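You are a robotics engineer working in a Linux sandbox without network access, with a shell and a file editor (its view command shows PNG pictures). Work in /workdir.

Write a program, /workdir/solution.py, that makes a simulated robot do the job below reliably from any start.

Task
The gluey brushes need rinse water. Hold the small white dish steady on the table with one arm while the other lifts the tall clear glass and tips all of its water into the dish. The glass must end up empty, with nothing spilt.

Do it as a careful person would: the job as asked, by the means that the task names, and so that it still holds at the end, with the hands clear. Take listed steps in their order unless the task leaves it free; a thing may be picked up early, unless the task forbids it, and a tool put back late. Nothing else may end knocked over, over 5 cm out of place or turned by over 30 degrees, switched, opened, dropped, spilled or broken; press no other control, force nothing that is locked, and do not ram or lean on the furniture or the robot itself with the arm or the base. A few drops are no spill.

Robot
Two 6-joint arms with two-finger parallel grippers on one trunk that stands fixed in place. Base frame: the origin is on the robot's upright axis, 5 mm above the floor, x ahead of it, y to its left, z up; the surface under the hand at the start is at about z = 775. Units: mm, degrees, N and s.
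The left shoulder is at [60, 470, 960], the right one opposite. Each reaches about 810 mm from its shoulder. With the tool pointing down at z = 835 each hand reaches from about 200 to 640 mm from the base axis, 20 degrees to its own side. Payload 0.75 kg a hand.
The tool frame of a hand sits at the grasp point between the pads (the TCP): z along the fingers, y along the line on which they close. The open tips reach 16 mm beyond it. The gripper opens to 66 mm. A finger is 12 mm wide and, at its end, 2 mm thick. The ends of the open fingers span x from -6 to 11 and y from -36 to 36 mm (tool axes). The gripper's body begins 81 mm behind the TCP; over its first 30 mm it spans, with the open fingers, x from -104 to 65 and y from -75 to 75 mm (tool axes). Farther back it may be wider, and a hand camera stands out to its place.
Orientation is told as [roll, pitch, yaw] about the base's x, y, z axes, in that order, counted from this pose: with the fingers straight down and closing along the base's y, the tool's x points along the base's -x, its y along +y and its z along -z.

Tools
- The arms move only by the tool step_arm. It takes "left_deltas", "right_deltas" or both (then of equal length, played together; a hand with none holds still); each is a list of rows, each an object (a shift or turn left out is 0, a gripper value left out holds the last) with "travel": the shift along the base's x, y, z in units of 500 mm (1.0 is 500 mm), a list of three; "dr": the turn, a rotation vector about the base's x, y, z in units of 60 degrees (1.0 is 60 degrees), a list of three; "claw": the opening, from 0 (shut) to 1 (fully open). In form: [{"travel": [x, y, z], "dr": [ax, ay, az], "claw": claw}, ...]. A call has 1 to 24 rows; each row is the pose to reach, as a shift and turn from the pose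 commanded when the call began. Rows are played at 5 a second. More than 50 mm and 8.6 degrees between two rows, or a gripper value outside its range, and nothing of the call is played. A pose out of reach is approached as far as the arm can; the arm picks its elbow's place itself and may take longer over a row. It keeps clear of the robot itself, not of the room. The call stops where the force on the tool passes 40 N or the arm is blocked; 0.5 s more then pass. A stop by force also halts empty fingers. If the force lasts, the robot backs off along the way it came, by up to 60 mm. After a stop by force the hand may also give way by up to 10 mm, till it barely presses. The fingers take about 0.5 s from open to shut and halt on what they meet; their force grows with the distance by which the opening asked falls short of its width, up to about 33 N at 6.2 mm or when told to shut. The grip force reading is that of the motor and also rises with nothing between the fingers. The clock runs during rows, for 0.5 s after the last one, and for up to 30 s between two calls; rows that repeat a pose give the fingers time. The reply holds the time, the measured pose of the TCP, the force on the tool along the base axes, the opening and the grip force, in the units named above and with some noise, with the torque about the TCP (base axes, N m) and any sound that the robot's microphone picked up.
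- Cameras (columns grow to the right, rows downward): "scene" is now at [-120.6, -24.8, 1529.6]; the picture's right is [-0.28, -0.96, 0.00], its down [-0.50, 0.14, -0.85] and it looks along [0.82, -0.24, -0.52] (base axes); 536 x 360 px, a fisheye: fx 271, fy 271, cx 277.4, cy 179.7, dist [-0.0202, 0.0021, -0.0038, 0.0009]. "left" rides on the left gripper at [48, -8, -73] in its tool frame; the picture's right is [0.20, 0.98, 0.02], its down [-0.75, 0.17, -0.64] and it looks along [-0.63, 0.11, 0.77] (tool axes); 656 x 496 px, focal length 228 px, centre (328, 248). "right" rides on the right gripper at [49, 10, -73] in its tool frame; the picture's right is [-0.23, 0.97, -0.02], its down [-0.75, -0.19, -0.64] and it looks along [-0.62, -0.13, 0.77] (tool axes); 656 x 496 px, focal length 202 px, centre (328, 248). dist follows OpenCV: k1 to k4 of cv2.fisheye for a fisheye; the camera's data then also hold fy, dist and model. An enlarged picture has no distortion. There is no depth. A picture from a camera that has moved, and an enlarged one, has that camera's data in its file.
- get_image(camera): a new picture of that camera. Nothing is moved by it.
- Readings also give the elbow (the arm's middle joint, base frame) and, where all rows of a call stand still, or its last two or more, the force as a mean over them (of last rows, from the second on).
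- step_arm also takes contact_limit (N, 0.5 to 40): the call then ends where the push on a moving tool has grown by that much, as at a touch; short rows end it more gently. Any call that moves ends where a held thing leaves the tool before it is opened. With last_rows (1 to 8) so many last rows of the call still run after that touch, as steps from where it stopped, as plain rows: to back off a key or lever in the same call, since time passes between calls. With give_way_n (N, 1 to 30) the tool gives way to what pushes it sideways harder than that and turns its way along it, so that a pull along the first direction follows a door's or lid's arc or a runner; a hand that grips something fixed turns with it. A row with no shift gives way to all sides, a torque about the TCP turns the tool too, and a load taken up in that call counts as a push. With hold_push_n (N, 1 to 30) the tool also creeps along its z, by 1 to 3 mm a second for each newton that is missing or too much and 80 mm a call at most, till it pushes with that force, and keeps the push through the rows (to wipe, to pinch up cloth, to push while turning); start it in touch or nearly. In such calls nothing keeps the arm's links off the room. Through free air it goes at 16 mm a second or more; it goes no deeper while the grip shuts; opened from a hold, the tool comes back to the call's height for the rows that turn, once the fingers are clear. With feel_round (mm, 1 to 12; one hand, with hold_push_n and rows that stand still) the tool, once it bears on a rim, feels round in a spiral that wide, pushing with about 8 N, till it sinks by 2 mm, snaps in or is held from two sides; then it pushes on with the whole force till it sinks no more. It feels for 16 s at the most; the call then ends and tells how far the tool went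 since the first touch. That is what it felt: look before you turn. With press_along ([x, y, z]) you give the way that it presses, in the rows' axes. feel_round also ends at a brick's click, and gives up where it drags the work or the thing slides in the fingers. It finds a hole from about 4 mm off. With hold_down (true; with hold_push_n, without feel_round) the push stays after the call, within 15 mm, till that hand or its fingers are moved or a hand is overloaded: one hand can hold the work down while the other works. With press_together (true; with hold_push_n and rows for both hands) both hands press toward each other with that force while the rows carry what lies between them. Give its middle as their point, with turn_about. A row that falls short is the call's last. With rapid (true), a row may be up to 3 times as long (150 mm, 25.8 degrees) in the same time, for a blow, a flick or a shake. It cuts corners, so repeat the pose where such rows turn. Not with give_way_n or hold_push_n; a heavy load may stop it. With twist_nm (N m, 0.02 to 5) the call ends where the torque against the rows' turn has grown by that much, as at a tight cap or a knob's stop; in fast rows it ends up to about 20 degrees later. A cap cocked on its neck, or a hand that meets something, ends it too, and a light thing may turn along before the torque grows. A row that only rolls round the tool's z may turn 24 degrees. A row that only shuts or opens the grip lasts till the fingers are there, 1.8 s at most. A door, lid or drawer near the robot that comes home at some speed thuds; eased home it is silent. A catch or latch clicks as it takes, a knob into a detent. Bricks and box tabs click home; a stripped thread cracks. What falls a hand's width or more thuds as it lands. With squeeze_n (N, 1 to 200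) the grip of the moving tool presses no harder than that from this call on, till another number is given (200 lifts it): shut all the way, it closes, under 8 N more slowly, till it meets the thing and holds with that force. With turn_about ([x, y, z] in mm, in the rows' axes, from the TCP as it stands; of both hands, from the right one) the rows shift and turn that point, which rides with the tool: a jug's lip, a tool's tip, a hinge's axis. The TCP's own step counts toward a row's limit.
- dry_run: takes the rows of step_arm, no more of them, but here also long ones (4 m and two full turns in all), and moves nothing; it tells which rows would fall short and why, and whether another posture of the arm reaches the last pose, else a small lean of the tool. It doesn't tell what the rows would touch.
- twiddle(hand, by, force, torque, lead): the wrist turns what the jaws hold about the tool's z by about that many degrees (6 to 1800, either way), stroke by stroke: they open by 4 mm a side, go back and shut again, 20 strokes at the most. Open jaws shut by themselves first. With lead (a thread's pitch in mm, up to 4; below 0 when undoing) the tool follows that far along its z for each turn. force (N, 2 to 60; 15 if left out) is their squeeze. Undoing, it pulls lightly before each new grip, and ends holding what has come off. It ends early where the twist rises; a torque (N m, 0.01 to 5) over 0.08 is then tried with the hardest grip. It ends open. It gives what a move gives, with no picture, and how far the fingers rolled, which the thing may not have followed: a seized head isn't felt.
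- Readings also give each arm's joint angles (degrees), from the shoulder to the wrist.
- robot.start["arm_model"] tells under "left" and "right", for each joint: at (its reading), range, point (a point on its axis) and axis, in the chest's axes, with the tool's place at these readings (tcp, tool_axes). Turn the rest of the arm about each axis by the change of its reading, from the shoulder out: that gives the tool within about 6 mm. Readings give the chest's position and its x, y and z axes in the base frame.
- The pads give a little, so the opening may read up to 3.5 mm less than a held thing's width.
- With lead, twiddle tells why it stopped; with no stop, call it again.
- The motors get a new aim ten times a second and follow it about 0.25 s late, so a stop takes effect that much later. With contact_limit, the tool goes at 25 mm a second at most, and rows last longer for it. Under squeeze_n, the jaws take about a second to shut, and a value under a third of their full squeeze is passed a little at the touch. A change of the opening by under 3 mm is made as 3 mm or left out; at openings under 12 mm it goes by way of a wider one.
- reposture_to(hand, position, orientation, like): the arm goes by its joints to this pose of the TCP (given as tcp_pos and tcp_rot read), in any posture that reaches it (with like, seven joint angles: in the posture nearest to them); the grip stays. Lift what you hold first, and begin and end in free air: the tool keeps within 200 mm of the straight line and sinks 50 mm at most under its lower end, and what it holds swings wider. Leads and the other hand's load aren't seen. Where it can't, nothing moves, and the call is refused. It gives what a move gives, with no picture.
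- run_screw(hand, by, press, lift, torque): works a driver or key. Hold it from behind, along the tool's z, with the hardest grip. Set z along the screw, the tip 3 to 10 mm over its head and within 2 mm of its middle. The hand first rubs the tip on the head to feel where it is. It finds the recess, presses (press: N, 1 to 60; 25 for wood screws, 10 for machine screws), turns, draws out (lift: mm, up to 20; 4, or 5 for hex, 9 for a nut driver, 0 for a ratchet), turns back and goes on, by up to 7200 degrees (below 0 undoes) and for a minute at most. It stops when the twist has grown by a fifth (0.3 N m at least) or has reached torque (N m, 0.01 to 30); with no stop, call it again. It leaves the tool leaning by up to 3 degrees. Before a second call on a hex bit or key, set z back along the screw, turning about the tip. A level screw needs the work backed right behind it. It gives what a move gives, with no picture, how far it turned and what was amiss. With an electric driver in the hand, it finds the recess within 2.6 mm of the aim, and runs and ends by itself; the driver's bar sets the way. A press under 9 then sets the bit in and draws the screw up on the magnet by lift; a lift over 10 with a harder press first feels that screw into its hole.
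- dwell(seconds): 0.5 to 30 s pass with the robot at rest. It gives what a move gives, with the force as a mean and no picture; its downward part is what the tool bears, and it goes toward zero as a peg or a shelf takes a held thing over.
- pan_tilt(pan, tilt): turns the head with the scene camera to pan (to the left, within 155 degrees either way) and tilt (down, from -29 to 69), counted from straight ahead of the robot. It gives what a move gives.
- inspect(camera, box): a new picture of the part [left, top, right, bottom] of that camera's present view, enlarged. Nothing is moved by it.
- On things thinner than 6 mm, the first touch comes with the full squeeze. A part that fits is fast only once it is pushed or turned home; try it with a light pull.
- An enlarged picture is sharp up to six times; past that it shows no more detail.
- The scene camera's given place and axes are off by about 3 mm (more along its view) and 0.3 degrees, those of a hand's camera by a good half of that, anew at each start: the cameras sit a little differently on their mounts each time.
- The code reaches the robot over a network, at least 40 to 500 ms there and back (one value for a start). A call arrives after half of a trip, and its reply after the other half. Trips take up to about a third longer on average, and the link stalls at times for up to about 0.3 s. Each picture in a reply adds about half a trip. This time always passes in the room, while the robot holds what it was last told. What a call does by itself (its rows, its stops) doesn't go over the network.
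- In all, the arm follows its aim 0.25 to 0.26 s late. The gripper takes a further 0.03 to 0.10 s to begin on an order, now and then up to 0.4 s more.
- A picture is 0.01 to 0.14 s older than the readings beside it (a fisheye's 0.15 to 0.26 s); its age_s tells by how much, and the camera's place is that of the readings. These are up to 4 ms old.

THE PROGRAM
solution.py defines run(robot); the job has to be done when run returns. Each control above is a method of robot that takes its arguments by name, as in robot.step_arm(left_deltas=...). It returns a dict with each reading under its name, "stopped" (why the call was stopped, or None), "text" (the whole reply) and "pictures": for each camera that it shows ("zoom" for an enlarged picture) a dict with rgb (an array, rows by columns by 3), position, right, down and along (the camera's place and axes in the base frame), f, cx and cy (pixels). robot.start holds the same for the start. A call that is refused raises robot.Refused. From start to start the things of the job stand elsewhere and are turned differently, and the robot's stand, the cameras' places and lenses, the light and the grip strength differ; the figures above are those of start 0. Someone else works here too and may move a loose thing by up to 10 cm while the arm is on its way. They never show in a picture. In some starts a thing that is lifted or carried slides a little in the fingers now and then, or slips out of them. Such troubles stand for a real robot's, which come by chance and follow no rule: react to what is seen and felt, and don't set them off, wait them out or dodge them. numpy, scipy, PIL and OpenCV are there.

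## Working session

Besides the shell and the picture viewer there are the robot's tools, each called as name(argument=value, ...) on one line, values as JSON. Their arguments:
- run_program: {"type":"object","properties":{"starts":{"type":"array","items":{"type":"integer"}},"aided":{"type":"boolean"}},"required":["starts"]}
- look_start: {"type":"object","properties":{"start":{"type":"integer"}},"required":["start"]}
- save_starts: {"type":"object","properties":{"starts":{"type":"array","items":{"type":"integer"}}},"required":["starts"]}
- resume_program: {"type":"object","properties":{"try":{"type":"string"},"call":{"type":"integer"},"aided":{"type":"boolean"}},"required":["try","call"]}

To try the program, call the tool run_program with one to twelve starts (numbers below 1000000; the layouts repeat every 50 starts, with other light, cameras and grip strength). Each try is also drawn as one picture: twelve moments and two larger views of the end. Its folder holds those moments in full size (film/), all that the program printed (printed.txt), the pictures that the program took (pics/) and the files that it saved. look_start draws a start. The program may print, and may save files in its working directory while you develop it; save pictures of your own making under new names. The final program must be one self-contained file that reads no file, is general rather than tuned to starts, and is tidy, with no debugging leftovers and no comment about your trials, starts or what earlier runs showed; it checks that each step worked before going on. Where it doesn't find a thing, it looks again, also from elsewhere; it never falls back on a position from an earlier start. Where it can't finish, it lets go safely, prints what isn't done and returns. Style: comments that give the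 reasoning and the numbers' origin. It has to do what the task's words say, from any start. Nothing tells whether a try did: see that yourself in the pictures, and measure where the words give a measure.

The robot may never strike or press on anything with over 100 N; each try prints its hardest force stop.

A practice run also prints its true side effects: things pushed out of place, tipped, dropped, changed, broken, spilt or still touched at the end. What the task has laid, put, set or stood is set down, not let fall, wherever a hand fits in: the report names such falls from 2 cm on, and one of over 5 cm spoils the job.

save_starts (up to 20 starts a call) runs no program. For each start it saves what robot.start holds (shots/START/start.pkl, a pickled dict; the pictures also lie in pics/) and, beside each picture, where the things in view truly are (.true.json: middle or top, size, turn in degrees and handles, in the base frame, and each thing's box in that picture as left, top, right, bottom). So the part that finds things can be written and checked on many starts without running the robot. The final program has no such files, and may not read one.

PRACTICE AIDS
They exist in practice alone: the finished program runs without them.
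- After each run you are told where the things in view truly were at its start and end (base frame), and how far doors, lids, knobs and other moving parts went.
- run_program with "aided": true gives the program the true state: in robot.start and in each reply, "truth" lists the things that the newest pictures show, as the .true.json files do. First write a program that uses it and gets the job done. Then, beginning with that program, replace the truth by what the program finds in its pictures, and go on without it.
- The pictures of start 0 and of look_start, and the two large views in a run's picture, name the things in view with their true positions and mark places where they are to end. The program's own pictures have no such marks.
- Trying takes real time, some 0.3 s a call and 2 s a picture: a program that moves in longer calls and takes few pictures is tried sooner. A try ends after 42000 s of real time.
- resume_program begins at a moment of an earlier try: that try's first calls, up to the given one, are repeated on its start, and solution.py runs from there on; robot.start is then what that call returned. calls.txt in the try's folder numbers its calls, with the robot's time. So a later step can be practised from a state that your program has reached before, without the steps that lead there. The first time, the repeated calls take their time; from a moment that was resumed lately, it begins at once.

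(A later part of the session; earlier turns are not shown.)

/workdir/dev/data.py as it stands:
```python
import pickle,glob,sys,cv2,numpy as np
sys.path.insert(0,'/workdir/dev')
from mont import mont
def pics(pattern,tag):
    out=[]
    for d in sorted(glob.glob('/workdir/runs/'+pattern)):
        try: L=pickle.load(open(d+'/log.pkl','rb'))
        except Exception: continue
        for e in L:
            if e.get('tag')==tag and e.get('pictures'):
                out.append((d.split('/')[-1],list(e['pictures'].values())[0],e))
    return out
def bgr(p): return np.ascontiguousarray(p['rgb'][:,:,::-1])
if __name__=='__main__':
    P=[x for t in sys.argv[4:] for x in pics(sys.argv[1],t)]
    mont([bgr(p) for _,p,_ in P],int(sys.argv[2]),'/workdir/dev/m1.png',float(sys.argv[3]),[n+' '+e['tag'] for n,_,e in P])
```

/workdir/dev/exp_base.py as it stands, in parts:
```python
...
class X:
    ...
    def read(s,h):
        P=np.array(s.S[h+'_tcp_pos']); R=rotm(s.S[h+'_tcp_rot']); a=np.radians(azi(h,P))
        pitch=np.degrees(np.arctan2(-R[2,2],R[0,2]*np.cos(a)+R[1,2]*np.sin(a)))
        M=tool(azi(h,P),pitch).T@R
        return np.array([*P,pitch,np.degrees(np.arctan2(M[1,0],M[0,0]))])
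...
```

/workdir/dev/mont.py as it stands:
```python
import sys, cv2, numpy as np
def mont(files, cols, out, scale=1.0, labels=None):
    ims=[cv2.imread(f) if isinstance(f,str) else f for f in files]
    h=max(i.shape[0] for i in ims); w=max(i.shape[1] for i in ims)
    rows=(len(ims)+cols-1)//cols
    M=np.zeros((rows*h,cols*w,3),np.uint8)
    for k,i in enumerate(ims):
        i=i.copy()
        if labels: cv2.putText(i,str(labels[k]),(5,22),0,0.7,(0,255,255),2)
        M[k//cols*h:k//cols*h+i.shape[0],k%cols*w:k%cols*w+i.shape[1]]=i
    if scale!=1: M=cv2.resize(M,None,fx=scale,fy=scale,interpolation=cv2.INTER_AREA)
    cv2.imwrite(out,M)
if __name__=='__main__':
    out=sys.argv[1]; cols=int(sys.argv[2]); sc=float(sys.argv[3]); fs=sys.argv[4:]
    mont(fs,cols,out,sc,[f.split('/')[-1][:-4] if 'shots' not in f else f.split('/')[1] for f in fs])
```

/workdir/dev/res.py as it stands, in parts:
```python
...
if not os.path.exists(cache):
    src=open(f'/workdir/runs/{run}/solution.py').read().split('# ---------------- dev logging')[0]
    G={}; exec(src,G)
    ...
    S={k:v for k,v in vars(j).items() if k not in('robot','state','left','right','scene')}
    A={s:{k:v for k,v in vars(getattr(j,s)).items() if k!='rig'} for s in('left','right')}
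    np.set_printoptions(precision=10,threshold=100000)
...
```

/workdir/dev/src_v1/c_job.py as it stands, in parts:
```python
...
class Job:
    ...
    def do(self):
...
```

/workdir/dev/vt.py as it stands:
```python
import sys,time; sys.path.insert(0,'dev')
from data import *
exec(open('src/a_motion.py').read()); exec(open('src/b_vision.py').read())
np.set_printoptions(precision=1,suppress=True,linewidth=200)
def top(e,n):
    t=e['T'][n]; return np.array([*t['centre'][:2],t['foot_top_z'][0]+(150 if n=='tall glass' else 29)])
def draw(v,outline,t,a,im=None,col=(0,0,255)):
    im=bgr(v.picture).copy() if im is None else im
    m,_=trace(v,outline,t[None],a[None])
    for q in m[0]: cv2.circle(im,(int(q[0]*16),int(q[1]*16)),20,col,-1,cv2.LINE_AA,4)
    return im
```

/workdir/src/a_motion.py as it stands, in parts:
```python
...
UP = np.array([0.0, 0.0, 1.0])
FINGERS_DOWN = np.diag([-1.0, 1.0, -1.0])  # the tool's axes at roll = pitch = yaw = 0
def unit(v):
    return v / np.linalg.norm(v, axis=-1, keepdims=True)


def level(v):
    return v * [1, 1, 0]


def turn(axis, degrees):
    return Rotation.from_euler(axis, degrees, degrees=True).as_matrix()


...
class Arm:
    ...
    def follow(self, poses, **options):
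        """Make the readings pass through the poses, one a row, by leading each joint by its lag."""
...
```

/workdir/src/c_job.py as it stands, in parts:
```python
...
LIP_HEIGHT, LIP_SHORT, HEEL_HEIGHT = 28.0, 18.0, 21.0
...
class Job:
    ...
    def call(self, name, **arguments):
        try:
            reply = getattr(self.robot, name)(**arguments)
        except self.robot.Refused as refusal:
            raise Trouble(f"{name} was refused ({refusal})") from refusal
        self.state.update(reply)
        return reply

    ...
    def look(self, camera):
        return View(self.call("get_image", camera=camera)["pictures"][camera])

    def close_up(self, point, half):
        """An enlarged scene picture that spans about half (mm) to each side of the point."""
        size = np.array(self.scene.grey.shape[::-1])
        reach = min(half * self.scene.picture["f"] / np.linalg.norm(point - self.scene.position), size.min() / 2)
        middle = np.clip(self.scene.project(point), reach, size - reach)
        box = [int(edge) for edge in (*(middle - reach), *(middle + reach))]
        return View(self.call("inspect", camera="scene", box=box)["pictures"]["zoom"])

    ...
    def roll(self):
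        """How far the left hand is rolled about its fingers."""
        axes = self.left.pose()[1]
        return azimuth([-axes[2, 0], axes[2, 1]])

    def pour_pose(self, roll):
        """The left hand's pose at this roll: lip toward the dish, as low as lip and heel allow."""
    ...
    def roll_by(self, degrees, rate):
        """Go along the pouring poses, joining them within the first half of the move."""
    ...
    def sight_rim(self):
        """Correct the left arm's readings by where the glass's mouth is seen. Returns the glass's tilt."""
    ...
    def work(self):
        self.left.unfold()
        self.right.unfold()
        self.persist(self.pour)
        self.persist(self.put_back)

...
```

View /workdir/dev/m1.png

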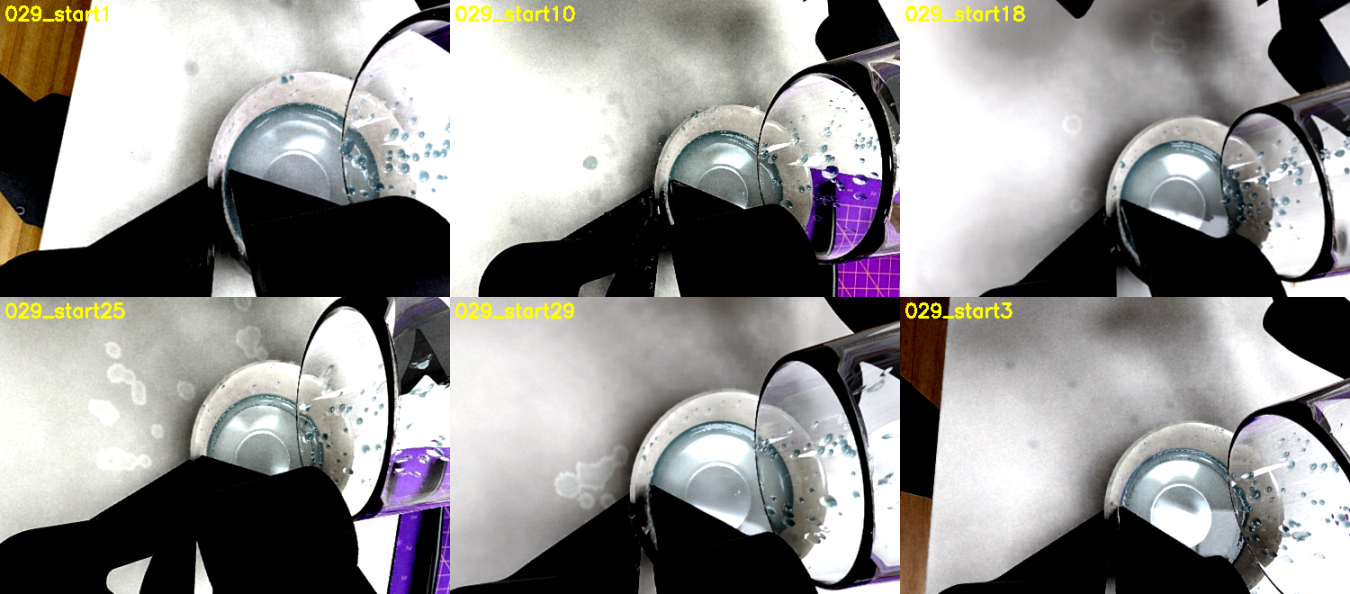

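```bash
cd /workdir && python3 - <<'E'
import pickle,numpy as np
np.set_printoptions(precision=1,suppress=True,linewidth=200)
for r in ('10','18','29'):
  L=pickle.load(open(f'runs/029_start{r}/log.pkl','rb'))
  print(r)
  last=None
  for e in L:
    s=e['state']
    if 'n' in e and ('slide' in e['tag'] or 'free_right' in e['tag'] or 'hold_dish/move' in e['tag']) and e['n']>5:
        print(e['n'],s['time'],e['tag'].split('/')[-2:],np.array(s['right_tcp_pos']),np.array(s['right_tcp_rot']),np.array(s['right_ft_force']),s['right_opening'])
    t=e['T'].get('small dish')
    if t and (t['centre'],t['tilt'])!=last: last=(t['centre'],t['tilt']); print('   dish',t['at'],last,{k:v for k,v in t.items() if k not in('centre','tilt','at','name','box','size')})
E
python3 - <<'E'
import sys; sys.path.insert(0,'/workdir/dev')
from data import *
ims=[];lab=[]
for r in ('10','18','25'):
    L=pickle.load(open(f'/workdir/runs/029_start{r}/log.pkl','rb'))
    A=[e for e in L if e.get('pictures') and 'check_result' in e['tag']]
    for e in (A[4],A[-1]):
        im=bgr(e['pictures']['zoom']).astype(np.float32); h=im.shape[0]
        m=np.median(im[h//3:2*h//3,:h//2],axis=(0,1)); im=np.clip((im/m-1)*400+170,0,255).astype(np.uint8)
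        ims.append(cv2.resize(im,(500,500))); lab.append(r)
mont([ims[i] for i in (0,2,4,1,3,5)],3,'/workdir/dev/m1.png',1,[lab[i] for i in (0,2,4,1,3,5)])
E
```

```text
10
   dish 1 ([424.0, -199.0, 794.0], 0) {'yaw': 27.0, 'foot_top_z': [779.0, 808.0]}
14 14.0 ['hold_dish', 'move'] [ 396.  -249.3  848.9] [ 19.7  30.  -61.1] [ 5.2 -0.1  5.8] 25.9
16 15.6 ['hold_dish', 'move'] [ 386.6 -214.3  832.4] [ 26.   30.9 -58.5] [4.  0.  5.4] 25.9
18 17.4 ['hold_dish', 'move'] [ 388.1 -213.3  803.5] [ 26.3  30.7 -58.9] [3.6 0.4 5.3] 25.9
   dish 19 ([423.0, -199.0, 794.0], 1) {'yaw': 28.0, 'foot_top_z': [778.0, 810.0]}
20 22.5 ['hold_dish', 'move'] [ 391.6 -170.1  805.7] [ 27.4  31.1 -58.4] [-10.8  -7.3   5.7] 6.6
   dish 20 ([427.0, -156.0, 795.0], 3) {'yaw': 27.0, 'foot_top_z': [777.0, 812.0]}
   dish 21 ([427.0, -156.0, 794.0], 1) {'yaw': 28.0, 'foot_top_z': [778.0, 810.0]}
   dish 22 ([428.0, -155.0, 794.0], 0) {'yaw': 28.0, 'foot_top_z': [779.0, 808.0]}
   dish 23 ([429.0, -154.0, 794.0], 0) {'yaw': 28.0, 'foot_top_z': [779.0, 809.0]}
   dish 30 ([430.0, -154.0, 794.0], 0) {'yaw': 28.0, 'foot_top_z': [779.0, 809.0]}
   dish 84 ([430.0, -153.0, 794.0], 0) {'yaw': 28.0, 'foot_top_z': [779.0, 808.0]}
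87 111.4 ['slide_dish_back', 'move'] [ 394.5 -210.5  803.6] [ 28.8  30.7 -57.5] [10.4  6.2 -6.7] 6.6
   dish 87 ([430.0, -196.0, 794.0], 0) {'yaw': 28.0, 'foot_top_z': [779.0, 808.0]}
88 112.4 ['slide_dish_back', 'touch_down'] [ 394.5 -210.6  803.6] [ 29.   30.7 -57.3] [ 9.6  7.2 -3.7] 6.6
   dish 88 ([430.0, -197.0, 794.0], 0) {'yaw': 28.0, 'foot_top_z': [779.0, 808.0]}
89 114.8 ['free_right', 'grip'] [ 394.8 -210.5  803.9] [ 29.2  30.7 -57.2] [ 3.  -0.6  0.7] 26.6
90 116.5 ['withdraw', 'move'] [ 395.8 -211.8  881.1] [ 28.4  31.  -58.1] [-2.1  0.3 -9. ] 26.6
91 119.5 ['withdraw', 'sweep'] [ 338.7 -444.4 1051.9] [ 15.5 -14.3 -41.7] [ 4.9  1.3 -5.2] 26.6
18
   dish 1 ([458.0, -267.0, 804.0], 0) {'yaw': -87.0, 'foot_top_z': [789.0, 819.0]}
14 16.0 ['hold_dish', 'move'] [ 443.  -329.4  856.9] [ 19.2  31.1 -58.7] [5.  0.5 6.3] 26.0
16 17.9 ['hold_dish', 'move'] [ 414.4 -287.4  842.3] [ 19.8  28.1 -58.4] [15.4  2.  -5.2] 26.0
18 20.1 ['hold_dish', 'move'] [ 415.3 -284.6  812.4] [ 20.   27.5 -57.1] [ 0.6 -0.2  5.2] 26.0
   dish 19 ([455.0, -268.0, 804.0], 0) {'yaw': -88.0, 'foot_top_z': [789.0, 819.0]}
20 28.0 ['hold_dish', 'move'] [ 416.7 -138.9  815.3] [ 21.1  27.2 -56.7] [-11.1  -9.5   6. ] 6.2
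   dish 20 ([455.0, -125.0, 804.0], 2) {'yaw': -90.0, 'foot_top_z': [788.0, 821.0]}
   dish 21 ([455.0, -125.0, 804.0], 0) {'yaw': -90.0, 'foot_top_z': [789.0, 819.0]}
   dish 22 ([456.0, -124.0, 804.0], 0) {'yaw': -90.0, 'foot_top_z': [789.0, 819.0]}
   dish 25 ([456.0, -123.0, 804.0], 0) {'yaw': -90.0, 'foot_top_z': [789.0, 819.0]}
   dish 61 ([457.0, -123.0, 804.0], 0) {'yaw': -90.0, 'foot_top_z': [789.0, 819.0]}
75 114.8 ['slide_dish_back', 'move'] [ 419.  -242.4  815.7] [ 22.1  27.2 -55.9] [13.3  6.5 -7. ] 6.2
   dish 75 ([457.0, -224.0, 804.0], 2) {'yaw': -83.0, 'foot_top_z': [788.0, 821.0]}
76 118.1 ['slide_dish_back', 'move'] [ 419.5 -280.5  815.9] [ 22.1  26.9 -56.1] [15.1  3.2 -6.8] 5.9
   dish 76 ([458.0, -260.0, 804.0], 2) {'yaw': -82.0, 'foot_top_z': [788.0, 821.0]}
77 119.2 ['slide_dish_back', 'touch_down'] [ 419.7 -280.7  815.4] [ 22.5  26.7 -55.9] [11.9  1.7 -2.9] 5.6
   dish 77 ([459.0, -261.0, 804.0], 1) {'yaw': -82.0, 'foot_top_z': [788.0, 820.0]}
78 120.9 ['free_right', 'grip'] [ 419.6 -280.5  815.4] [ 22.6  26.7 -55.7] [11.6  2.8 -3.8] 26.7
   dish 78 ([458.0, -261.0, 804.0], 0) {'yaw': -82.0, 'foot_top_z': [789.0, 819.0]}
79 122.8 ['withdraw', 'move'] [ 420.5 -281.7  887.4] [ 22.4  26.5 -56.4] [-2.9 -0.3 -9.1] 26.7
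80 125.7 ['withdraw', 'sweep'] [ 336.3 -443.7 1052.7] [ 14.9 -14.1 -41.3] [11.2  2.7  4.6] 26.7
29
   dish 1 ([474.0, -250.0, 800.0], 0) {'yaw': 108.0, 'foot_top_z': [785.0, 814.0]}
14 13.9 ['hold_dish', 'move'] [ 453.4 -308.5  853.3] [ 19.5  30.9 -57.1] [2.8 0.1 5. ] 26.1
16 15.6 ['hold_dish', 'move'] [ 438.9 -274.2  843.5] [ 21.2  29.4 -56.1] [15.9  1.7 -5.8] 26.1
18 17.4 ['hold_dish', 'move'] [ 436.7 -270.   810.9] [ 20.6  28.7 -56.3] [ 0.9 -0.2  5.6] 26.1
   dish 19 ([472.0, -251.0, 800.0], 0) {'yaw': 108.0, 'foot_top_z': [785.0, 815.0]}
20 25.0 ['hold_dish', 'move'] [ 439.8 -138.6  811.5] [ 21.3  28.5 -56.3] [-12.3  -9.7   4.4] 6.1
   dish 20 ([476.0, -121.0, 800.0], 0) {'yaw': 106.0, 'foot_top_z': [785.0, 815.0]}
   dish 27 ([476.0, -120.0, 800.0], 0) {'yaw': 107.0, 'foot_top_z': [785.0, 815.0]}
   dish 39 ([477.0, -120.0, 800.0], 0) {'yaw': 107.0, 'foot_top_z': [785.0, 815.0]}
   dish 68 ([477.0, -119.0, 800.0], 0) {'yaw': 107.0, 'foot_top_z': [785.0, 815.0]}
82 112.3 ['slide_dish_back', 'move'] [ 441.9 -243.8  812.1] [ 22.3  28.4 -56. ] [12.3  6.  -6.5] 5.5
   dish 82 ([478.0, -222.0, 800.0], 0) {'yaw': 111.0, 'foot_top_z': [785.0, 815.0]}
83 114.9 ['slide_dish_back', 'move'] [ 442.8 -266.1  813.3] [ 22.5  28.5 -55.9] [12.6  3.7 -4.7] 4.6
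   dish 83 ([480.0, -243.0, 801.0], 2) {'yaw': 111.0, 'foot_top_z': [784.0, 817.0]}
84 115.9 ['slide_dish_back', 'touch_down'] [ 442.6 -266.3  813.2] [ 22.8  28.6 -55.7] [12.4  3.4 -3.4] 4.6
85 117.4 ['free_right', 'grip'] [ 443.  -267.4  813. ] [ 22.7  28.6 -55.9] [10.   2.7 -3.6] 26.7
   dish 85 ([480.0, -243.0, 800.0], 0) {'yaw': 111.0, 'foot_top_z': [785.0, 814.0]}
86 119.2 ['withdraw', 'move'] [ 443.6 -267.5  882.9] [ 22.6  28.8 -56. ] [-2.8  0.1 -8.9] 26.7
87 122.0 ['withdraw', 'sweep'] [ 336.7 -446.9 1055. ] [ 14.9 -14.6 -41.7] [11.6  1.8  3.9] 26.7
```

View /workdir/dev/m1.png

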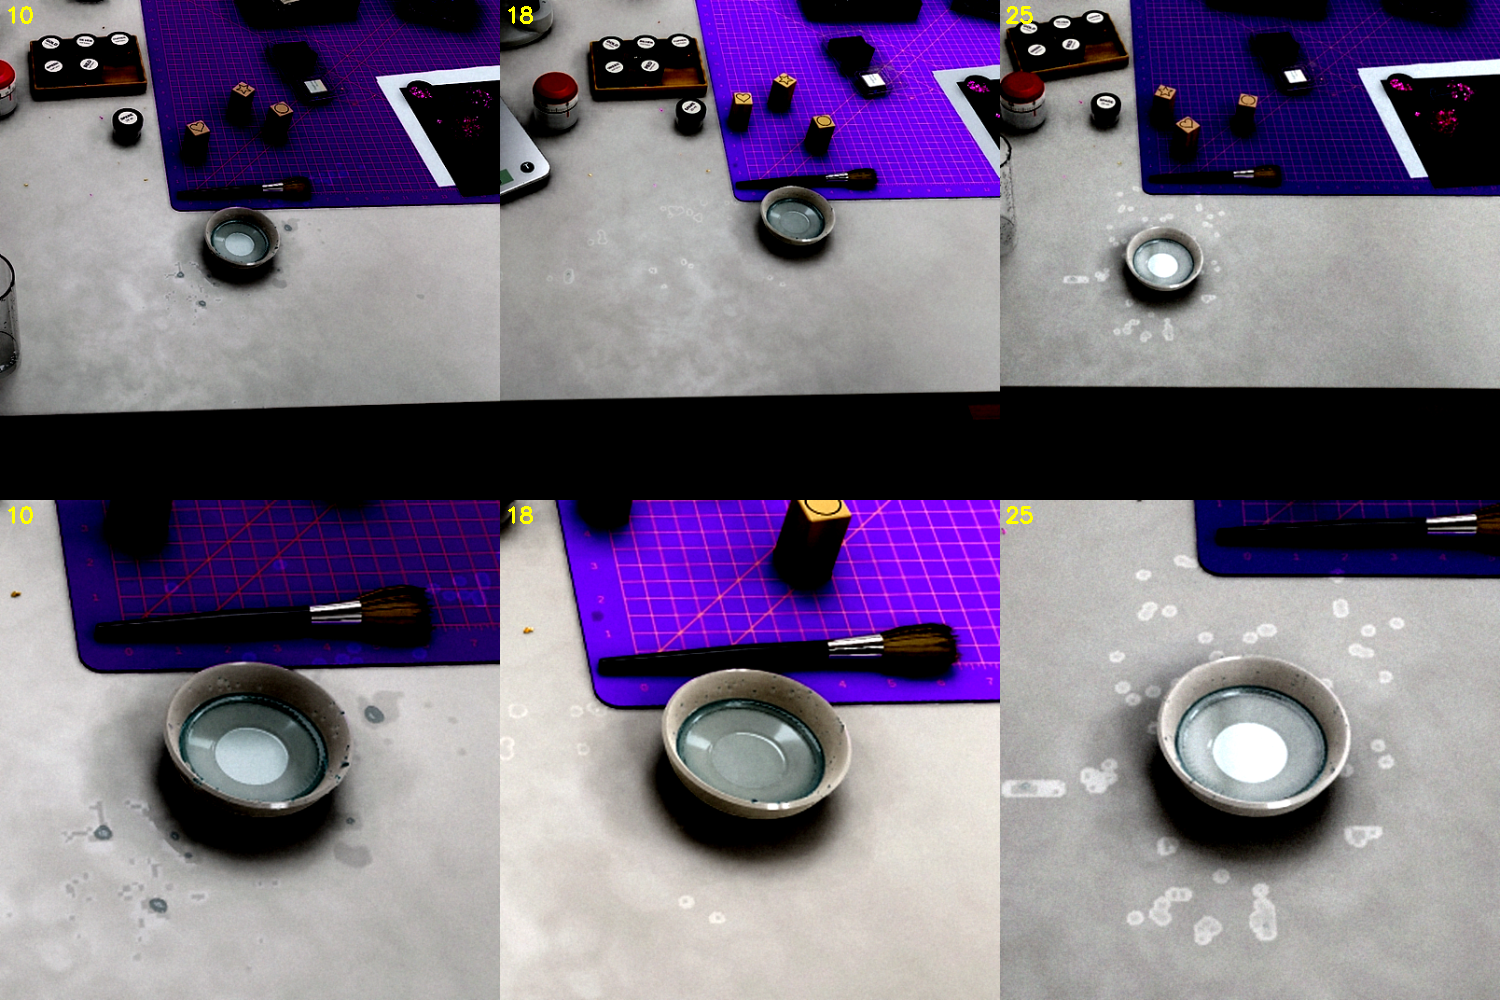

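```bash
cd /workdir && python3 dev/log.py 029_start10 take_glass,carry,aim,free_left,pour,put_back | grep -v hold_dish | cut -c1-200 | tail -48 | head -40; cat runs/029_start10/printed.txt; cat dev/e4.py; cat dev/area.py
```

```text
36 36s take_glass/move miss [-0 -2 1] lag [0.0 -0.2 0.6] F [-5 7 8] 66.1 0.1 L[285 96] z779 t0
37 36s take_glass/glass_from_hand FIT 0.51 [275 95 920] d [-4.9 8.0 -6.0] tilt 1.0 inhand[-68.6 -1.3 44.7][-0.2 -11.9] L[285 96] z779 t0
38 39s take_glass/move miss [-0 0 -2] lag [0.2 0.4 0.5] F [-4 9 10] 66.1 0.1 L[284 96] z779 t0
39 40s take_glass/grip [275.5 94.9 847.7] F [-5 8 5] 60.5 26.2 L[282 94] z779 t0
40 40s measure_hold/glass_from_hand FIT 0.54 [275 92 921] d [0.5 -3.2 1.1] tilt 1.1 inhand[-72.4 -1.7 -12.3][-1.2 -11.3] L[282 94] z779 t0
41 42s take_glass/move miss [-4 2 -9] lag [-0.1 2.1 0.1] F [5 -6 -19] 60.5 25.4 L[277 95] z805 t1
42 44s take_glass/move miss [-2 2 -5] lag [-0.1 2.4 0.8] F [-0 2 -14] 60.5 26.7 L[280 95] z810 t1
43 44s measure_hold/glass_from_hand FIT 0.55 [272 92 953] d [0.0 0.5 0.3] tilt 2.1 inhand[-72.6 -1.5 -12.8][-1.1 -11.7] L[280 95] z810 t1
44 46s pour/carry miss [-5 -3 -0] lag [-0.2 0.4 0.8] F [-10 11 4] 60.5 26.0 L[373 38] z812 t1
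45 46s measure_hold/glass_from_hand FIT 0.55 [365 35 955] d [0.1 -0.2 0.6] tilt 1.7 inhand[-73.2 -1.5 -12.8][-1.1 -11.5] L[373 38] z812 t1
46 49s pour/carry miss [-0 2 -3] lag [0.3 0.5 1.3] F [-11 14 4] 60.5 25.8 L[459 -19] z810 t3
47 49s measure_hold/glass_from_hand FIT 0.49 [451 -22 955] d [0.1 -0.2 0.1] tilt 2.5 inhand[-73.4 -1.6 -12.6][-1.1 -11.4] L[459 -19] z810 t3
48 52s pour/carry miss [-1 -1 -3] lag [0.2 0.7 1.1] F [-15 21 5] 60.5 26.0 L[512 -107] z812 t4
49 52s measure_hold/glass_from_hand FIT 0.45 [503 -110 959] d [0.8 -0.8 2.1] tilt 3.1 inhand[-75.6 -1.5 -11.7][-1.1 -10.8] L[512 -107] z812 t4
50 52s aim/sight_rim FIT 0.83 [505 -101 965] d [0.9 4.4 -6.6] tilt 4.4  L[512 -107] z812 t4
51 55s aim/roll_by miss [-1 -1 -8] lag [0.2 3.1 -0.0] F [9 -13 -10] 60.5 25.5 L[510 -109] z810 t43
52 55s aim/sight_rim FIT 0.91 [462 -133 943] d [0.4 -1.9 2.0] tilt 43.7  L[510 -109] z810 t43
53 55s check_dish/dish_near FIT 0.68 [423 -151 813] d [1.5 1.0 0.0] tilt 0.0  D[430 -154] z779 t0
54 58s aim/roll_by miss [1 -1 -2] lag [-0.1 1.2 0.6] F [-17 19 5] 60.5 26.3 L[511 -103] z793 t71
55 58s aim/sight_rim FIT 0.84 [445 -139 884] d [-2.7 -2.6 2.4] tilt 70.0  L[511 -103] z793 t71
56 60s aim/roll_by miss [-0 1 -2] lag [-0.2 3.3 -0.0] F [10 -14 -10] 60.5 26.4 L[513 -99] z792 t72
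57 60s aim/sight_rim FIT 0.84 [447 -136 879] d [-0.0 -0.1 -0.0] tilt 71.8  L[513 -99] z792 t72
59 66s persist/pour miss [-2 -0 -3] lag [0.0 3.6 0.1] F [19 -24 -13] 60.5 25.8 L[499 -130] z795 t110
62 72s put_back/roll_by miss [-0 -0 -2] lag [-0.1 3.8 -0.0] F [16 -22 -13] 60.2 25.1 L[512 -98] z798 t63
63 76s put_back/roll_by miss [1 2 -2] lag [0.0 3.8 0.3] F [10 -11 -12] 60.2 25.5 L[517 -97] z805 t7
64 76s measure_hold/glass_from_hand FIT 0.50 [509 -95 951] d [-1.5 4.3 -8.1] tilt 5.4 inhand[-67.0 0.2 -14.8][0.2 -13.5] L[517 -97] z805 t7
65 79s put_back/carry miss [-0 -2 6] lag [0.1 3.5 0.1] F [11 -15 -14] 60.2 24.6 L[431 -42] z812 t5
66 79s measure_hold/glass_from_hand FIT 0.50 [422 -42 958] d [-0.5 -0.5 -0.3] tilt 4.5 inhand[-66.7 -0.4 -14.6][-0.3 -13.8] L[431 -42] z812 t5
67 82s put_back/carry miss [2 -1 5] lag [-0.0 3.0 -0.2] F [10 -12 -14] 60.5 25.3 L[355 22] z811 t4
68 82s measure_hold/glass_from_hand FIT 0.53 [347 24 955] d [-0.7 1.5 -5.2] tilt 2.9 inhand[-61.2 -0.4 -15.2][-0.0 -14.5] L[355 22] z811 t4
69 84s put_back/carry miss [1 -0 7] lag [-0.0 2.1 -0.0] F [6 -9 -18] 60.5 26.0 L[282 94] z815 t2
70 84s measure_hold/glass_from_hand FIT 0.53 [276 94 959] d [0.2 -0.3 1.0] tilt 1.1 inhand[-62.2 -0.3 -15.1][-0.0 -14.3] L[282 94] z815 t2
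71 86s set_down/move miss [-1 2 4] lag [0.1 0.5 1.0] F [-6 9 7] 60.5 25.4 L[281 95] z806 t1
72 87s set_down/touch_down [274.6 95.2 884.3] F [-6 7 7] 60.5 25.2 L[280 95] z805 t1
73 88s set_down/touch_down [274.4 95.1 881.4] F [-6 6 8] 60.5 25.0 L[280 95] z802 t1
74 89s set_down/touch_down [275.2 94.2 878.1] F [-6 8 6] 60.5 25.7 L[281 94] z799 t1
75 90s set_down/touch_down [274.8 94.1 876.3] F [-4 4 7] 60.5 25.0 L[280 94] z797 t1
76 91s set_down/touch_down [274.7 95.0 871.7] F [-5 7 7] 60.5 25.3 L[281 95] z793 t1
77 92s set_down/touch_down [275.0 95.4 869.2] F [-4 8 7] 60.5 25.3 L[281 95] z790 t1
78 93s set_down/touch_down [275.0 94.9 866.4] F [-4 7 8] 60.5 25.6 L[281 95] z787 t1
Done: the glass stands empty, its water is in the dish.
def wet():
    j.close_up(j.dish-29*UP,170); j.look('right')
tilt,miss=j.sight_rim(); r0=j.roll(); G0={k:globals()[k] for k in G}
wet()
globals().update(G)
j.roll_by(A[0]-tilt,4); tilt,miss=j.sight_rim()
t=np.arange(.2,T[-1]+.01,.2)
j.left.follow([j.pour_pose(r) for r in j.roll()-tilt+np.interp(t,T,A)])
j.call('dwell',seconds=1); globals().update(G0)
j.roll_by(r0-j.roll(),20); wet()
exec(open('dev/vt.py').read())
def wet(pb,pa,D):
    g=np.stack(np.meshgrid(np.arange(-170,120.),np.arange(-160,160.),[0]),-1)[:,:,0]+D
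    out=[];ok=True
    for p in (pb,pa):
        v=View(p); px=v.project(g); im=v.grey.copy()
        o,_=trace(v,dish_outline,(D+29*UP)[None],UP[None]); cv2.fillPoly(im,[o[0].astype(np.int32)],0)
        w=sample(cv2.GaussianBlur(im,(0,0),1),px); out.append(np.log(w+1)); ok=ok&(w>90)&(((g-v.position)@v.axes[2])>20)
    ok=cv2.erode(ok.astype(np.uint8),np.ones((7,7)))>0
    r=np.where(ok,out[1]-out[0],-1).astype(np.float32)
    k=cv2.getStructuringElement(cv2.MORPH_ELLIPSE,(31,31))
    return (cv2.morphologyEx(r,cv2.MORPH_CLOSE,k)-r>0.075)&ok&(g[...,0]<D[0]+35),ok
ims=[];lab=[]
for d in sorted(glob.glob('runs/'+sys.argv[1])):
    E=[e for e in pickle.load(open(d+'/log.pkl','rb')) if e.get('pictures') and 'wet' in e['tag']]
    if len(E)<4: continue
    D=np.array(E[0]['T']['small dish']['centre'])-14.5*UP; P=[list(e['pictures'].values())[0] for e in E]
    (a,oa),(b,ob)=wet(P[0],P[2],D),wet(P[1],P[3],D)
    print(d[5:8],'scene',a.sum(),'right',b.sum(),'all',(b|(a&~ob)).sum())
    ims.append(np.uint8(np.dstack([a*200+oa*50,ob*50,b*200+ob*50]))); lab.append(d[5:8])
mont(ims,6,'dev/m1.png',0.8,lab)
```

```bash
cd /workdir && python3 - <<'E'
s=open('dev/res.py').read()
s=s.replace(".read().split('# ---------------- dev logging')[0]",".read()").replace("j.do()","j.work()").replace("k!='rig'","k!='job'")
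open('dev/res.py','w').write(s)
E
cat > dev/e5.py <<'E'
def wet():
    j.close_up(j.dish-29*UP,170); j.look('right')
tilt=j.sight_rim(); r0=j.roll()
wet()
t=np.arange(.2,T[-1]+.01,.2)
j.left.follow([j.pour_pose(r) for r in j.roll()-tilt+np.interp(t,T,A)])
j.look('right')
j.call('dwell',seconds=3)
j.roll_by(-50,25); wet()
E
python3 dev/res.py 029_start10 58 dev/e5.py 'T=POUR_SECONDS;A=POUR_TILTS'
```

```text
(no output)
```

resume_program(try="029_start10", call=58, aided=true)

```text
start 10: the program ran to its end; ended at 73 s after 10 calls; force stops 0; side effects: jar of brushes tipped; flake dish is still touched; jar of brushes is still touched; picture: runs/030_start10/film.png
truly, at the start (base frame, mm): tall glass middle [285.0, 96.0, 854.0], turned -72.0 degrees; small dish middle [424.0, -199.0, 794.0], turned 27.0 degrees; kitchen scale tare button middle [520.0, 180.0, 798.0], slid to -0.0 (shut 0.0, open 2.0); soft mop brush middle [521.0, -215.0, 787.0], turned -5.0 degrees; heart stamp middle [597.0, -159.0, 803.0], turned -66.0 degrees; ring stamp middle [635.0, -275.0, 803.0], turned -63.0 degrees; kitchen scale middle [590.0, 255.0, 788.0], turned -76.0 degrees; star stamp middle [675.0, -230.0, 803.0], turned -134.0 degrees; jar lid middle [636.0, -69.0, 802.0], turned -57.0 degrees; dial middle [698.0, 118.0, 827.0], turned to 0.0 degrees (shut 0.0, open 355.0); kitchen timer middle [698.0, 118.0, 796.0], turned -38.0 degrees
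truly, at the end (base frame, mm): tall glass middle [514.0, -96.0, 864.0], turned -62.0 degrees; small dish middle [430.0, -154.0, 794.0], turned 28.0 degrees; heart stamp middle [597.0, -159.0, 803.0], turned -66.0 degrees; jar lid middle [636.0, -69.0, 802.0], turned -57.0 degrees; empty jar middle [636.0, -69.0, 792.0], turned -57.0 degrees; soft mop brush middle [521.0, -215.0, 787.0], turned -5.0 degrees; star stamp middle [675.0, -230.0, 803.0], turned -134.0 degrees; ring stamp middle [635.0, -275.0, 803.0], turned -63.0 degrees; jar lid middle [746.0, -18.0, 806.0], turned -27.0 degrees; jar lid middle [741.0, 34.0, 806.0], turned -52.0 degrees; kitchen scale tare button middle [520.0, 180.0, 798.0], slid to -0.0 (shut 0.0, open 2.0); dial middle [698.0, 118.0, 827.0], turned to 0.0 degrees (shut 0.0, open 355.0); wooden jar tray middle [773.0, -15.0, 788.0], turned -85.0 degrees; kitchen timer middle [698.0, 118.0, 796.0], turned -38.0 degrees; jar lid middle [805.0, -65.0, 806.0], turned -77.0 degrees; jar lid middle [800.0, -13.0, 806.0], turned -102.0 degrees
truly, parts that move: kitchen scale tare button slides from 0 (shut) to 2 (open) mm: -0 at the start, -0 to -0 on the way, -0 at the end; dial turns from 0 (shut) to 355 (open) degrees: 0 at the start, 0 to 0 on the way, 0 at the end
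```

```bash
cd /workdir && cat > dev/w2.py <<'E'
import sys; sys.path.insert(0,'/workdir/dev')
from data import *
ims=[];lab=[]
for d in sorted(glob.glob('/workdir/runs/'+sys.argv[1])):
    E=[e for e in pickle.load(open(d+'/log.pkl','rb')) if e.get('pictures')]
    for i in eval(sys.argv[4]):
        p=list(E[i]['pictures'].values())[0]; im=bgr(p).astype(np.float32)
        if 'right' in E[i]['pictures']: im=im[0:400,90:590]
        g=im.mean(2); m=np.median(im[g>np.percentile(g,55)],axis=0); im=np.clip((im/m-1)*300+190,0,255).astype(np.uint8)
        ims.append(cv2.resize(im,(500,450))); lab.append(d.split('/')[-1]+f" t{E[i]['T'].get('tall glass',{}).get('tilt','')}")
mont(ims,int(sys.argv[2]),'/workdir/dev/m1.png',float(sys.argv[3]),lab)
E
python3 dev/w2.py '030*' 3 1 '[3,4,5]'; python3 dev/area.py '030*' ; python3 dev/w2.py '030*' 3 1 '[3,4,5]'
```

```text
030 scene 540 right 360 all 474
```

View /workdir/dev/m1.png

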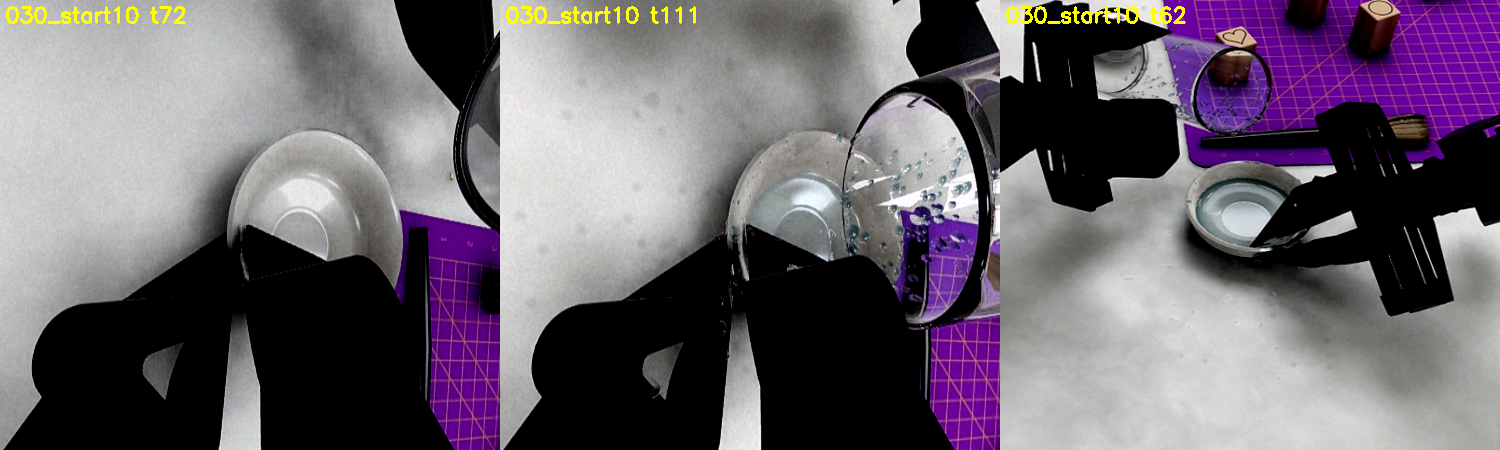

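```bash
cd /workdir && cat > dev/e6.py <<'E'
tilt=j.sight_rim(); r0=j.roll()
j.look('right')
t=np.arange(.2,T[-1]+.01,.2)
poses=[j.pour_pose(r) for r in j.roll()-tilt+np.interp(t,T,A)]
play=j.left.play
def split(c,**k):
    for a,b in zip([0]+CUT,CUT+[99]):
        play(c[a:b]); j.look('right')
j.left.play=split
j.left.follow(poses); j.left.play=play
j.call('dwell',seconds=3); j.look('right')
E
python3 dev/res.py 029_start10 58 dev/e6.py 'T=POUR_SECONDS;A=POUR_TILTS;CUT=[6,8,11,14,17,20]'
```

```text
(no output)
```

resume_program(try="029_start10", call=58, aided=true)

```text
start 10: the program ran to its end; ended at 74 s after 19 calls; force stops 0; side effects: jar of brushes tipped; flake dish is still touched; jar of brushes is still touched; picture: runs/031_start10/film.png
truly, at the start (base frame, mm): tall glass middle [285.0, 96.0, 854.0], turned -72.0 degrees; small dish middle [424.0, -199.0, 794.0], turned 27.0 degrees; kitchen scale tare button middle [520.0, 180.0, 798.0], slid to -0.0 (shut 0.0, open 2.0); soft mop brush middle [521.0, -215.0, 787.0], turned -5.0 degrees; heart stamp middle [597.0, -159.0, 803.0], turned -66.0 degrees; ring stamp middle [635.0, -275.0, 803.0], turned -63.0 degrees; kitchen scale middle [590.0, 255.0, 788.0], turned -76.0 degrees; star stamp middle [675.0, -230.0, 803.0], turned -134.0 degrees; jar lid middle [636.0, -69.0, 802.0], turned -57.0 degrees; dial middle [698.0, 118.0, 827.0], turned to 0.0 degrees (shut 0.0, open 355.0); kitchen timer middle [698.0, 118.0, 796.0], turned -38.0 degrees
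truly, at the end (base frame, mm): tall glass middle [498.0, -129.0, 859.0], turned -62.0 degrees; small dish middle [430.0, -154.0, 794.0], turned 28.0 degrees; heart stamp middle [597.0, -159.0, 803.0], turned -66.0 degrees; soft mop brush middle [521.0, -215.0, 787.0], turned -5.0 degrees; jar lid middle [636.0, -69.0, 802.0], turned -57.0 degrees; ring stamp middle [635.0, -275.0, 803.0], turned -63.0 degrees; star stamp middle [675.0, -230.0, 803.0], turned -134.0 degrees; jar lid middle [746.0, -18.0, 806.0], turned -27.0 degrees; jar lid middle [741.0, 34.0, 806.0], turned -52.0 degrees; wooden jar tray middle [773.0, -15.0, 788.0], turned -85.0 degrees; dial middle [698.0, 118.0, 827.0], turned to 0.0 degrees (shut 0.0, open 355.0); jar lid middle [805.0, -65.0, 806.0], turned -77.0 degrees; mini stamp pad middle [715.0, -345.0, 790.0], turned -77.0 degrees; kitchen timer middle [698.0, 118.0, 796.0], turned -38.0 degrees; jar lid middle [800.0, -13.0, 806.0], turned -102.0 degrees; jar lid middle [795.0, 39.0, 806.0], turned -127.0 degrees
truly, parts that move: kitchen scale tare button slides from 0 (shut) to 2 (open) mm: -0 at the start, -0 to -0 on the way, -0 at the end; dial turns from 0 (shut) to 355 (open) degrees: 0 at the start, 0 to 0 on the way, 0 at the end
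```

```bash
cd /workdir && python3 dev/w2.py '031*' 4 0.8 'range(3,11)'; cat > dev/lip.py <<'E'
import pickle,sys,glob,numpy as np
exec(open('src/a_motion.py').read())
np.set_printoptions(precision=1,suppress=True,linewidth=200)
for d in sorted(glob.glob('runs/'+sys.argv[1])):
  for e in pickle.load(open(d+'/log.pkl','rb')):
    if e.get('pictures') and 'right' in e['pictures'] and 'tall glass' in e['T']:
        s=e['state']; g,D=e['T']['tall glass'],e['T']['small dish']; A=turn('xyz',s['left_tcp_rot'])@FINGERS_DOWN
        h=unit(level(A@[-.98,0,-.19])); t=np.radians(g['tilt']); a=h*np.sin(t)+UP*np.cos(t)
        lip=g['centre']+75*a+31*unit(a*a[2]-UP); r=lip-D['centre']
        print(s['time'],g['tilt'],f"lip {r@h:.0f},{r@np.cross(UP,h):.0f},{r[2]+14.5:.0f}",np.array(s['left_joint angles']),np.array(s['left_ft_force']))
E
python3 dev/lip.py '031*'
```

```text
Traceback (most recent call last):
  File "/workdir/dev/lip.py", line 7, in <module>
    s=e['state']; g,D=e['T']['tall glass'],e['T']['small dish']; A=turn('xyz',s['left_tcp_rot'])@FINGERS_DOWN
                                                                              ~^^^^^^^^^^^^^^^^
KeyError: 'left_tcp_rot'
```

View /workdir/dev/m1.png

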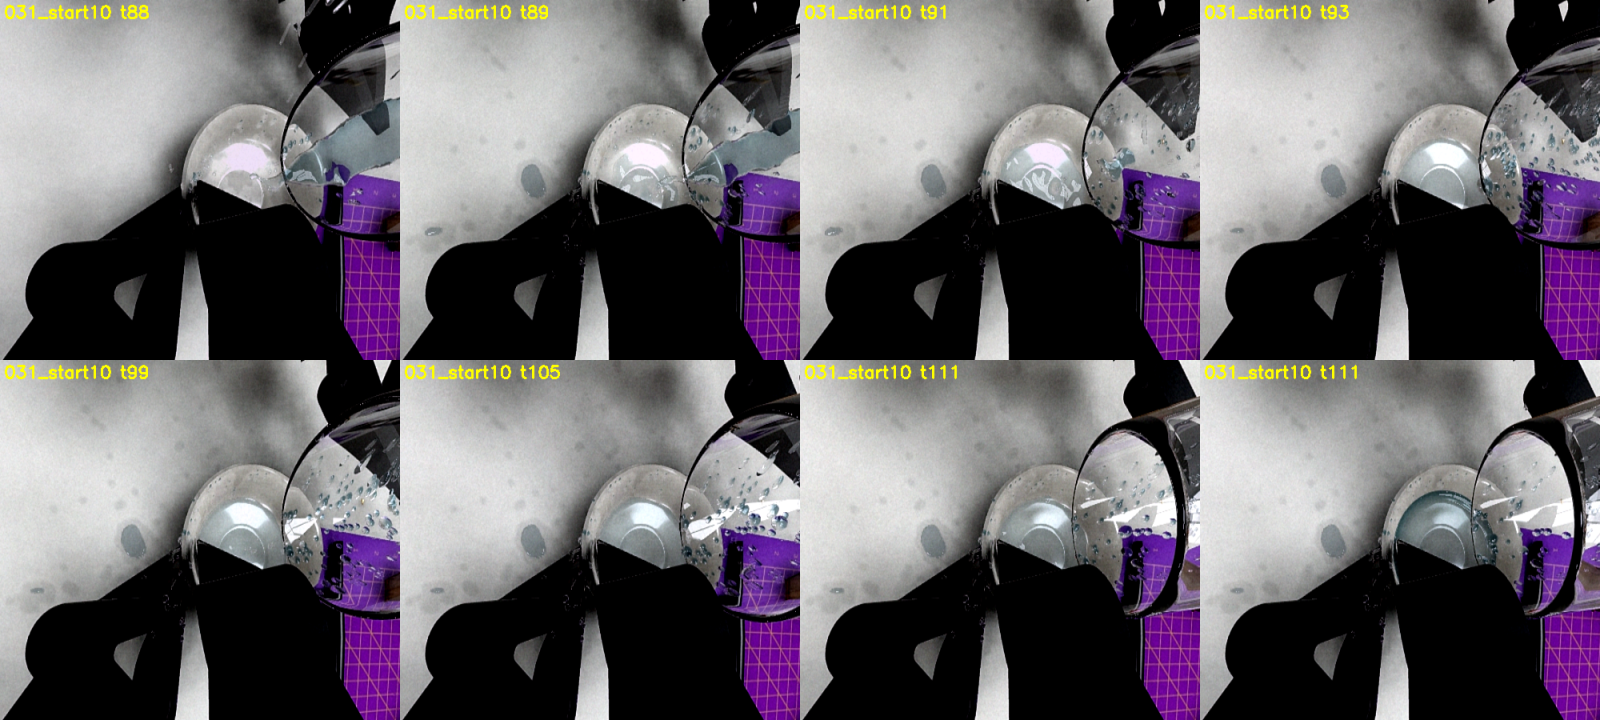

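```bash
cd /workdir && sed -i "s/and 'tall glass' in e\['T'\]:/and 'tall glass' in e['T'] and 'left_tcp_rot' in e['state']:/" dev/lip.py && python3 dev/lip.py '031*'
cat > dev/e7.py <<'E'
def wet():
    j.close_up(j.dish-29*UP,170); j.look('right')
pp=j.pour_pose; base=dict(LIP_SHORT=LIP_SHORT,HEEL_HEIGHT=HEEL_HEIGHT,LIP_HEIGHT=LIP_HEIGHT)
tilt=j.sight_rim(); wet(); dr=j.roll()-tilt
def pose(r):
    globals().update(LIP_SHORT=S+62*max(0,-np.cos(np.radians(r-dr))),HEEL_HEIGHT=H,LIP_HEIGHT=Z)
    return pp(r)
j.pour_pose=pose
for _ in range(2):
    j.roll_by(A[0]-tilt,8); tilt=j.sight_rim()
j.look('right')
t=np.arange(.2,T[-1]+.01,.2)
j.left.follow([j.pour_pose(r) for r in j.roll()-tilt+np.interp(t,T,A)])
j.look('right')
j.call('dwell',seconds=1)
j.pour_pose=pp; globals().update(base)
j.roll_by(72+dr-j.roll(),25); wet()
E
python3 dev/res.py 029_start10 58 dev/e7.py 'T=POUR_SECONDS;A=POUR_TILTS;S=-5;H=21;Z=28'
```

```text
62.4 88 lip -16,-3,30 [ 52.4  59.2   0.   60.3   1.4  -6.2 -94.7] [-17.2  22.8   4. ]
63.5 89 lip -17,-3,31 [ 52.4  59.3   0.   59.8   3.   -5.7 -97.7] [-17.3  21.7   4.8]
64.8 91 lip -15,-2,32 [ 52.6  59.3   0.   59.8   2.2  -6.8 -99.4] [-5.4  8.1  3.1]
66.0 93 lip -14,-3,30 [ 52.6  59.4   0.   59.6  -1.5  -7.3 -97.5] [-15.8  22.    4.7]
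67.2 99 lip -14,-2,31 [  53.    59.4    0.    59.6   -0.8   -9.8 -104.1] [-4.6  7.1  2.5]
68.5 105 lip -15,-2,29 [  53.4   59.4    0.    59.8   -1.   -11.8 -109.7] [ 18.5 -23.5 -12.3]
69.9 111 lip -14,-4,24 [  53.9   59.4    0.    60.7   -1.1  -14.2 -115.1] [ 15.7 -21.6 -12.3]
73.6 111 lip -13,-4,24 [  53.9   59.4    0.    60.7   -1.8  -14.2 -114.7] [ 12.3 -16.6 -13.2]
```

resume_program(try="029_start10", call=58, aided=true)

```text
start 10: the program ran to its end; ended at 74 s after 13 calls; force stops 1, the hardest at 40 N; side effects: jar of brushes tipped; flake dish is still touched; jar of brushes is still touched; picture: runs/032_start10/film.png
truly, at the start (base frame, mm): tall glass middle [285.0, 96.0, 854.0], turned -72.0 degrees; small dish middle [424.0, -199.0, 794.0], turned 27.0 degrees; kitchen scale tare button middle [520.0, 180.0, 798.0], slid to -0.0 (shut 0.0, open 2.0); soft mop brush middle [521.0, -215.0, 787.0], turned -5.0 degrees; heart stamp middle [597.0, -159.0, 803.0], turned -66.0 degrees; ring stamp middle [635.0, -275.0, 803.0], turned -63.0 degrees; kitchen scale middle [590.0, 255.0, 788.0], turned -76.0 degrees; star stamp middle [675.0, -230.0, 803.0], turned -134.0 degrees; jar lid middle [636.0, -69.0, 802.0], turned -57.0 degrees; dial middle [698.0, 118.0, 827.0], turned to 0.0 degrees (shut 0.0, open 355.0); kitchen timer middle [698.0, 118.0, 796.0], turned -38.0 degrees
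truly, at the end (base frame, mm): tall glass middle [507.0, -99.0, 828.0], turned -64.0 degrees; small dish middle [430.0, -154.0, 794.0], turned 28.0 degrees; heart stamp middle [597.0, -159.0, 803.0], turned -66.0 degrees; jar lid middle [636.0, -69.0, 802.0], turned -57.0 degrees; soft mop brush middle [521.0, -215.0, 787.0], turned -5.0 degrees; star stamp middle [675.0, -230.0, 803.0], turned -134.0 degrees; ring stamp middle [635.0, -275.0, 803.0], turned -63.0 degrees; jar lid middle [746.0, -18.0, 806.0], turned -27.0 degrees; jar lid middle [741.0, 34.0, 806.0], turned -52.0 degrees; wooden jar tray middle [773.0, -15.0, 788.0], turned -85.0 degrees; dial middle [698.0, 118.0, 827.0], turned to 0.0 degrees (shut 0.0, open 355.0); kitchen timer middle [698.0, 118.0, 796.0], turned -38.0 degrees; jar lid middle [805.0, -65.0, 806.0], turned -77.0 degrees; jar lid middle [800.0, -13.0, 806.0], turned -102.0 degrees; jar lid middle [795.0, 39.0, 806.0], turned -127.0 degrees; mini stamp pad middle [715.0, -345.0, 790.0], turned -77.0 degrees
truly, parts that move: kitchen scale tare button slides from 0 (shut) to 2 (open) mm: -0 at the start, -0 to -0 on the way, -0 at the end; dial turns from 0 (shut) to 355 (open) degrees: 0 at the start, 0 to 0 on the way, 0 at the end
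CRASH Trouble('the left arm stopped (stopped in row 10 (left hand): the force on the tool passed its limit at 40 N (the readings are from after the stop); the commanded pose is now the measured one)') [('roll_by', 802), ('_fol', 959), ('follow', 188), ('play', 169), ('check', 150)]
```

```bash
cd /workdir && python3 dev/res.py 029_start10 58 dev/e7.py 'T=[0,1,8,9.4,11];A=[72,77,90,95,112];S=18;H=8;Z=28'
```

```text
(no output)
```

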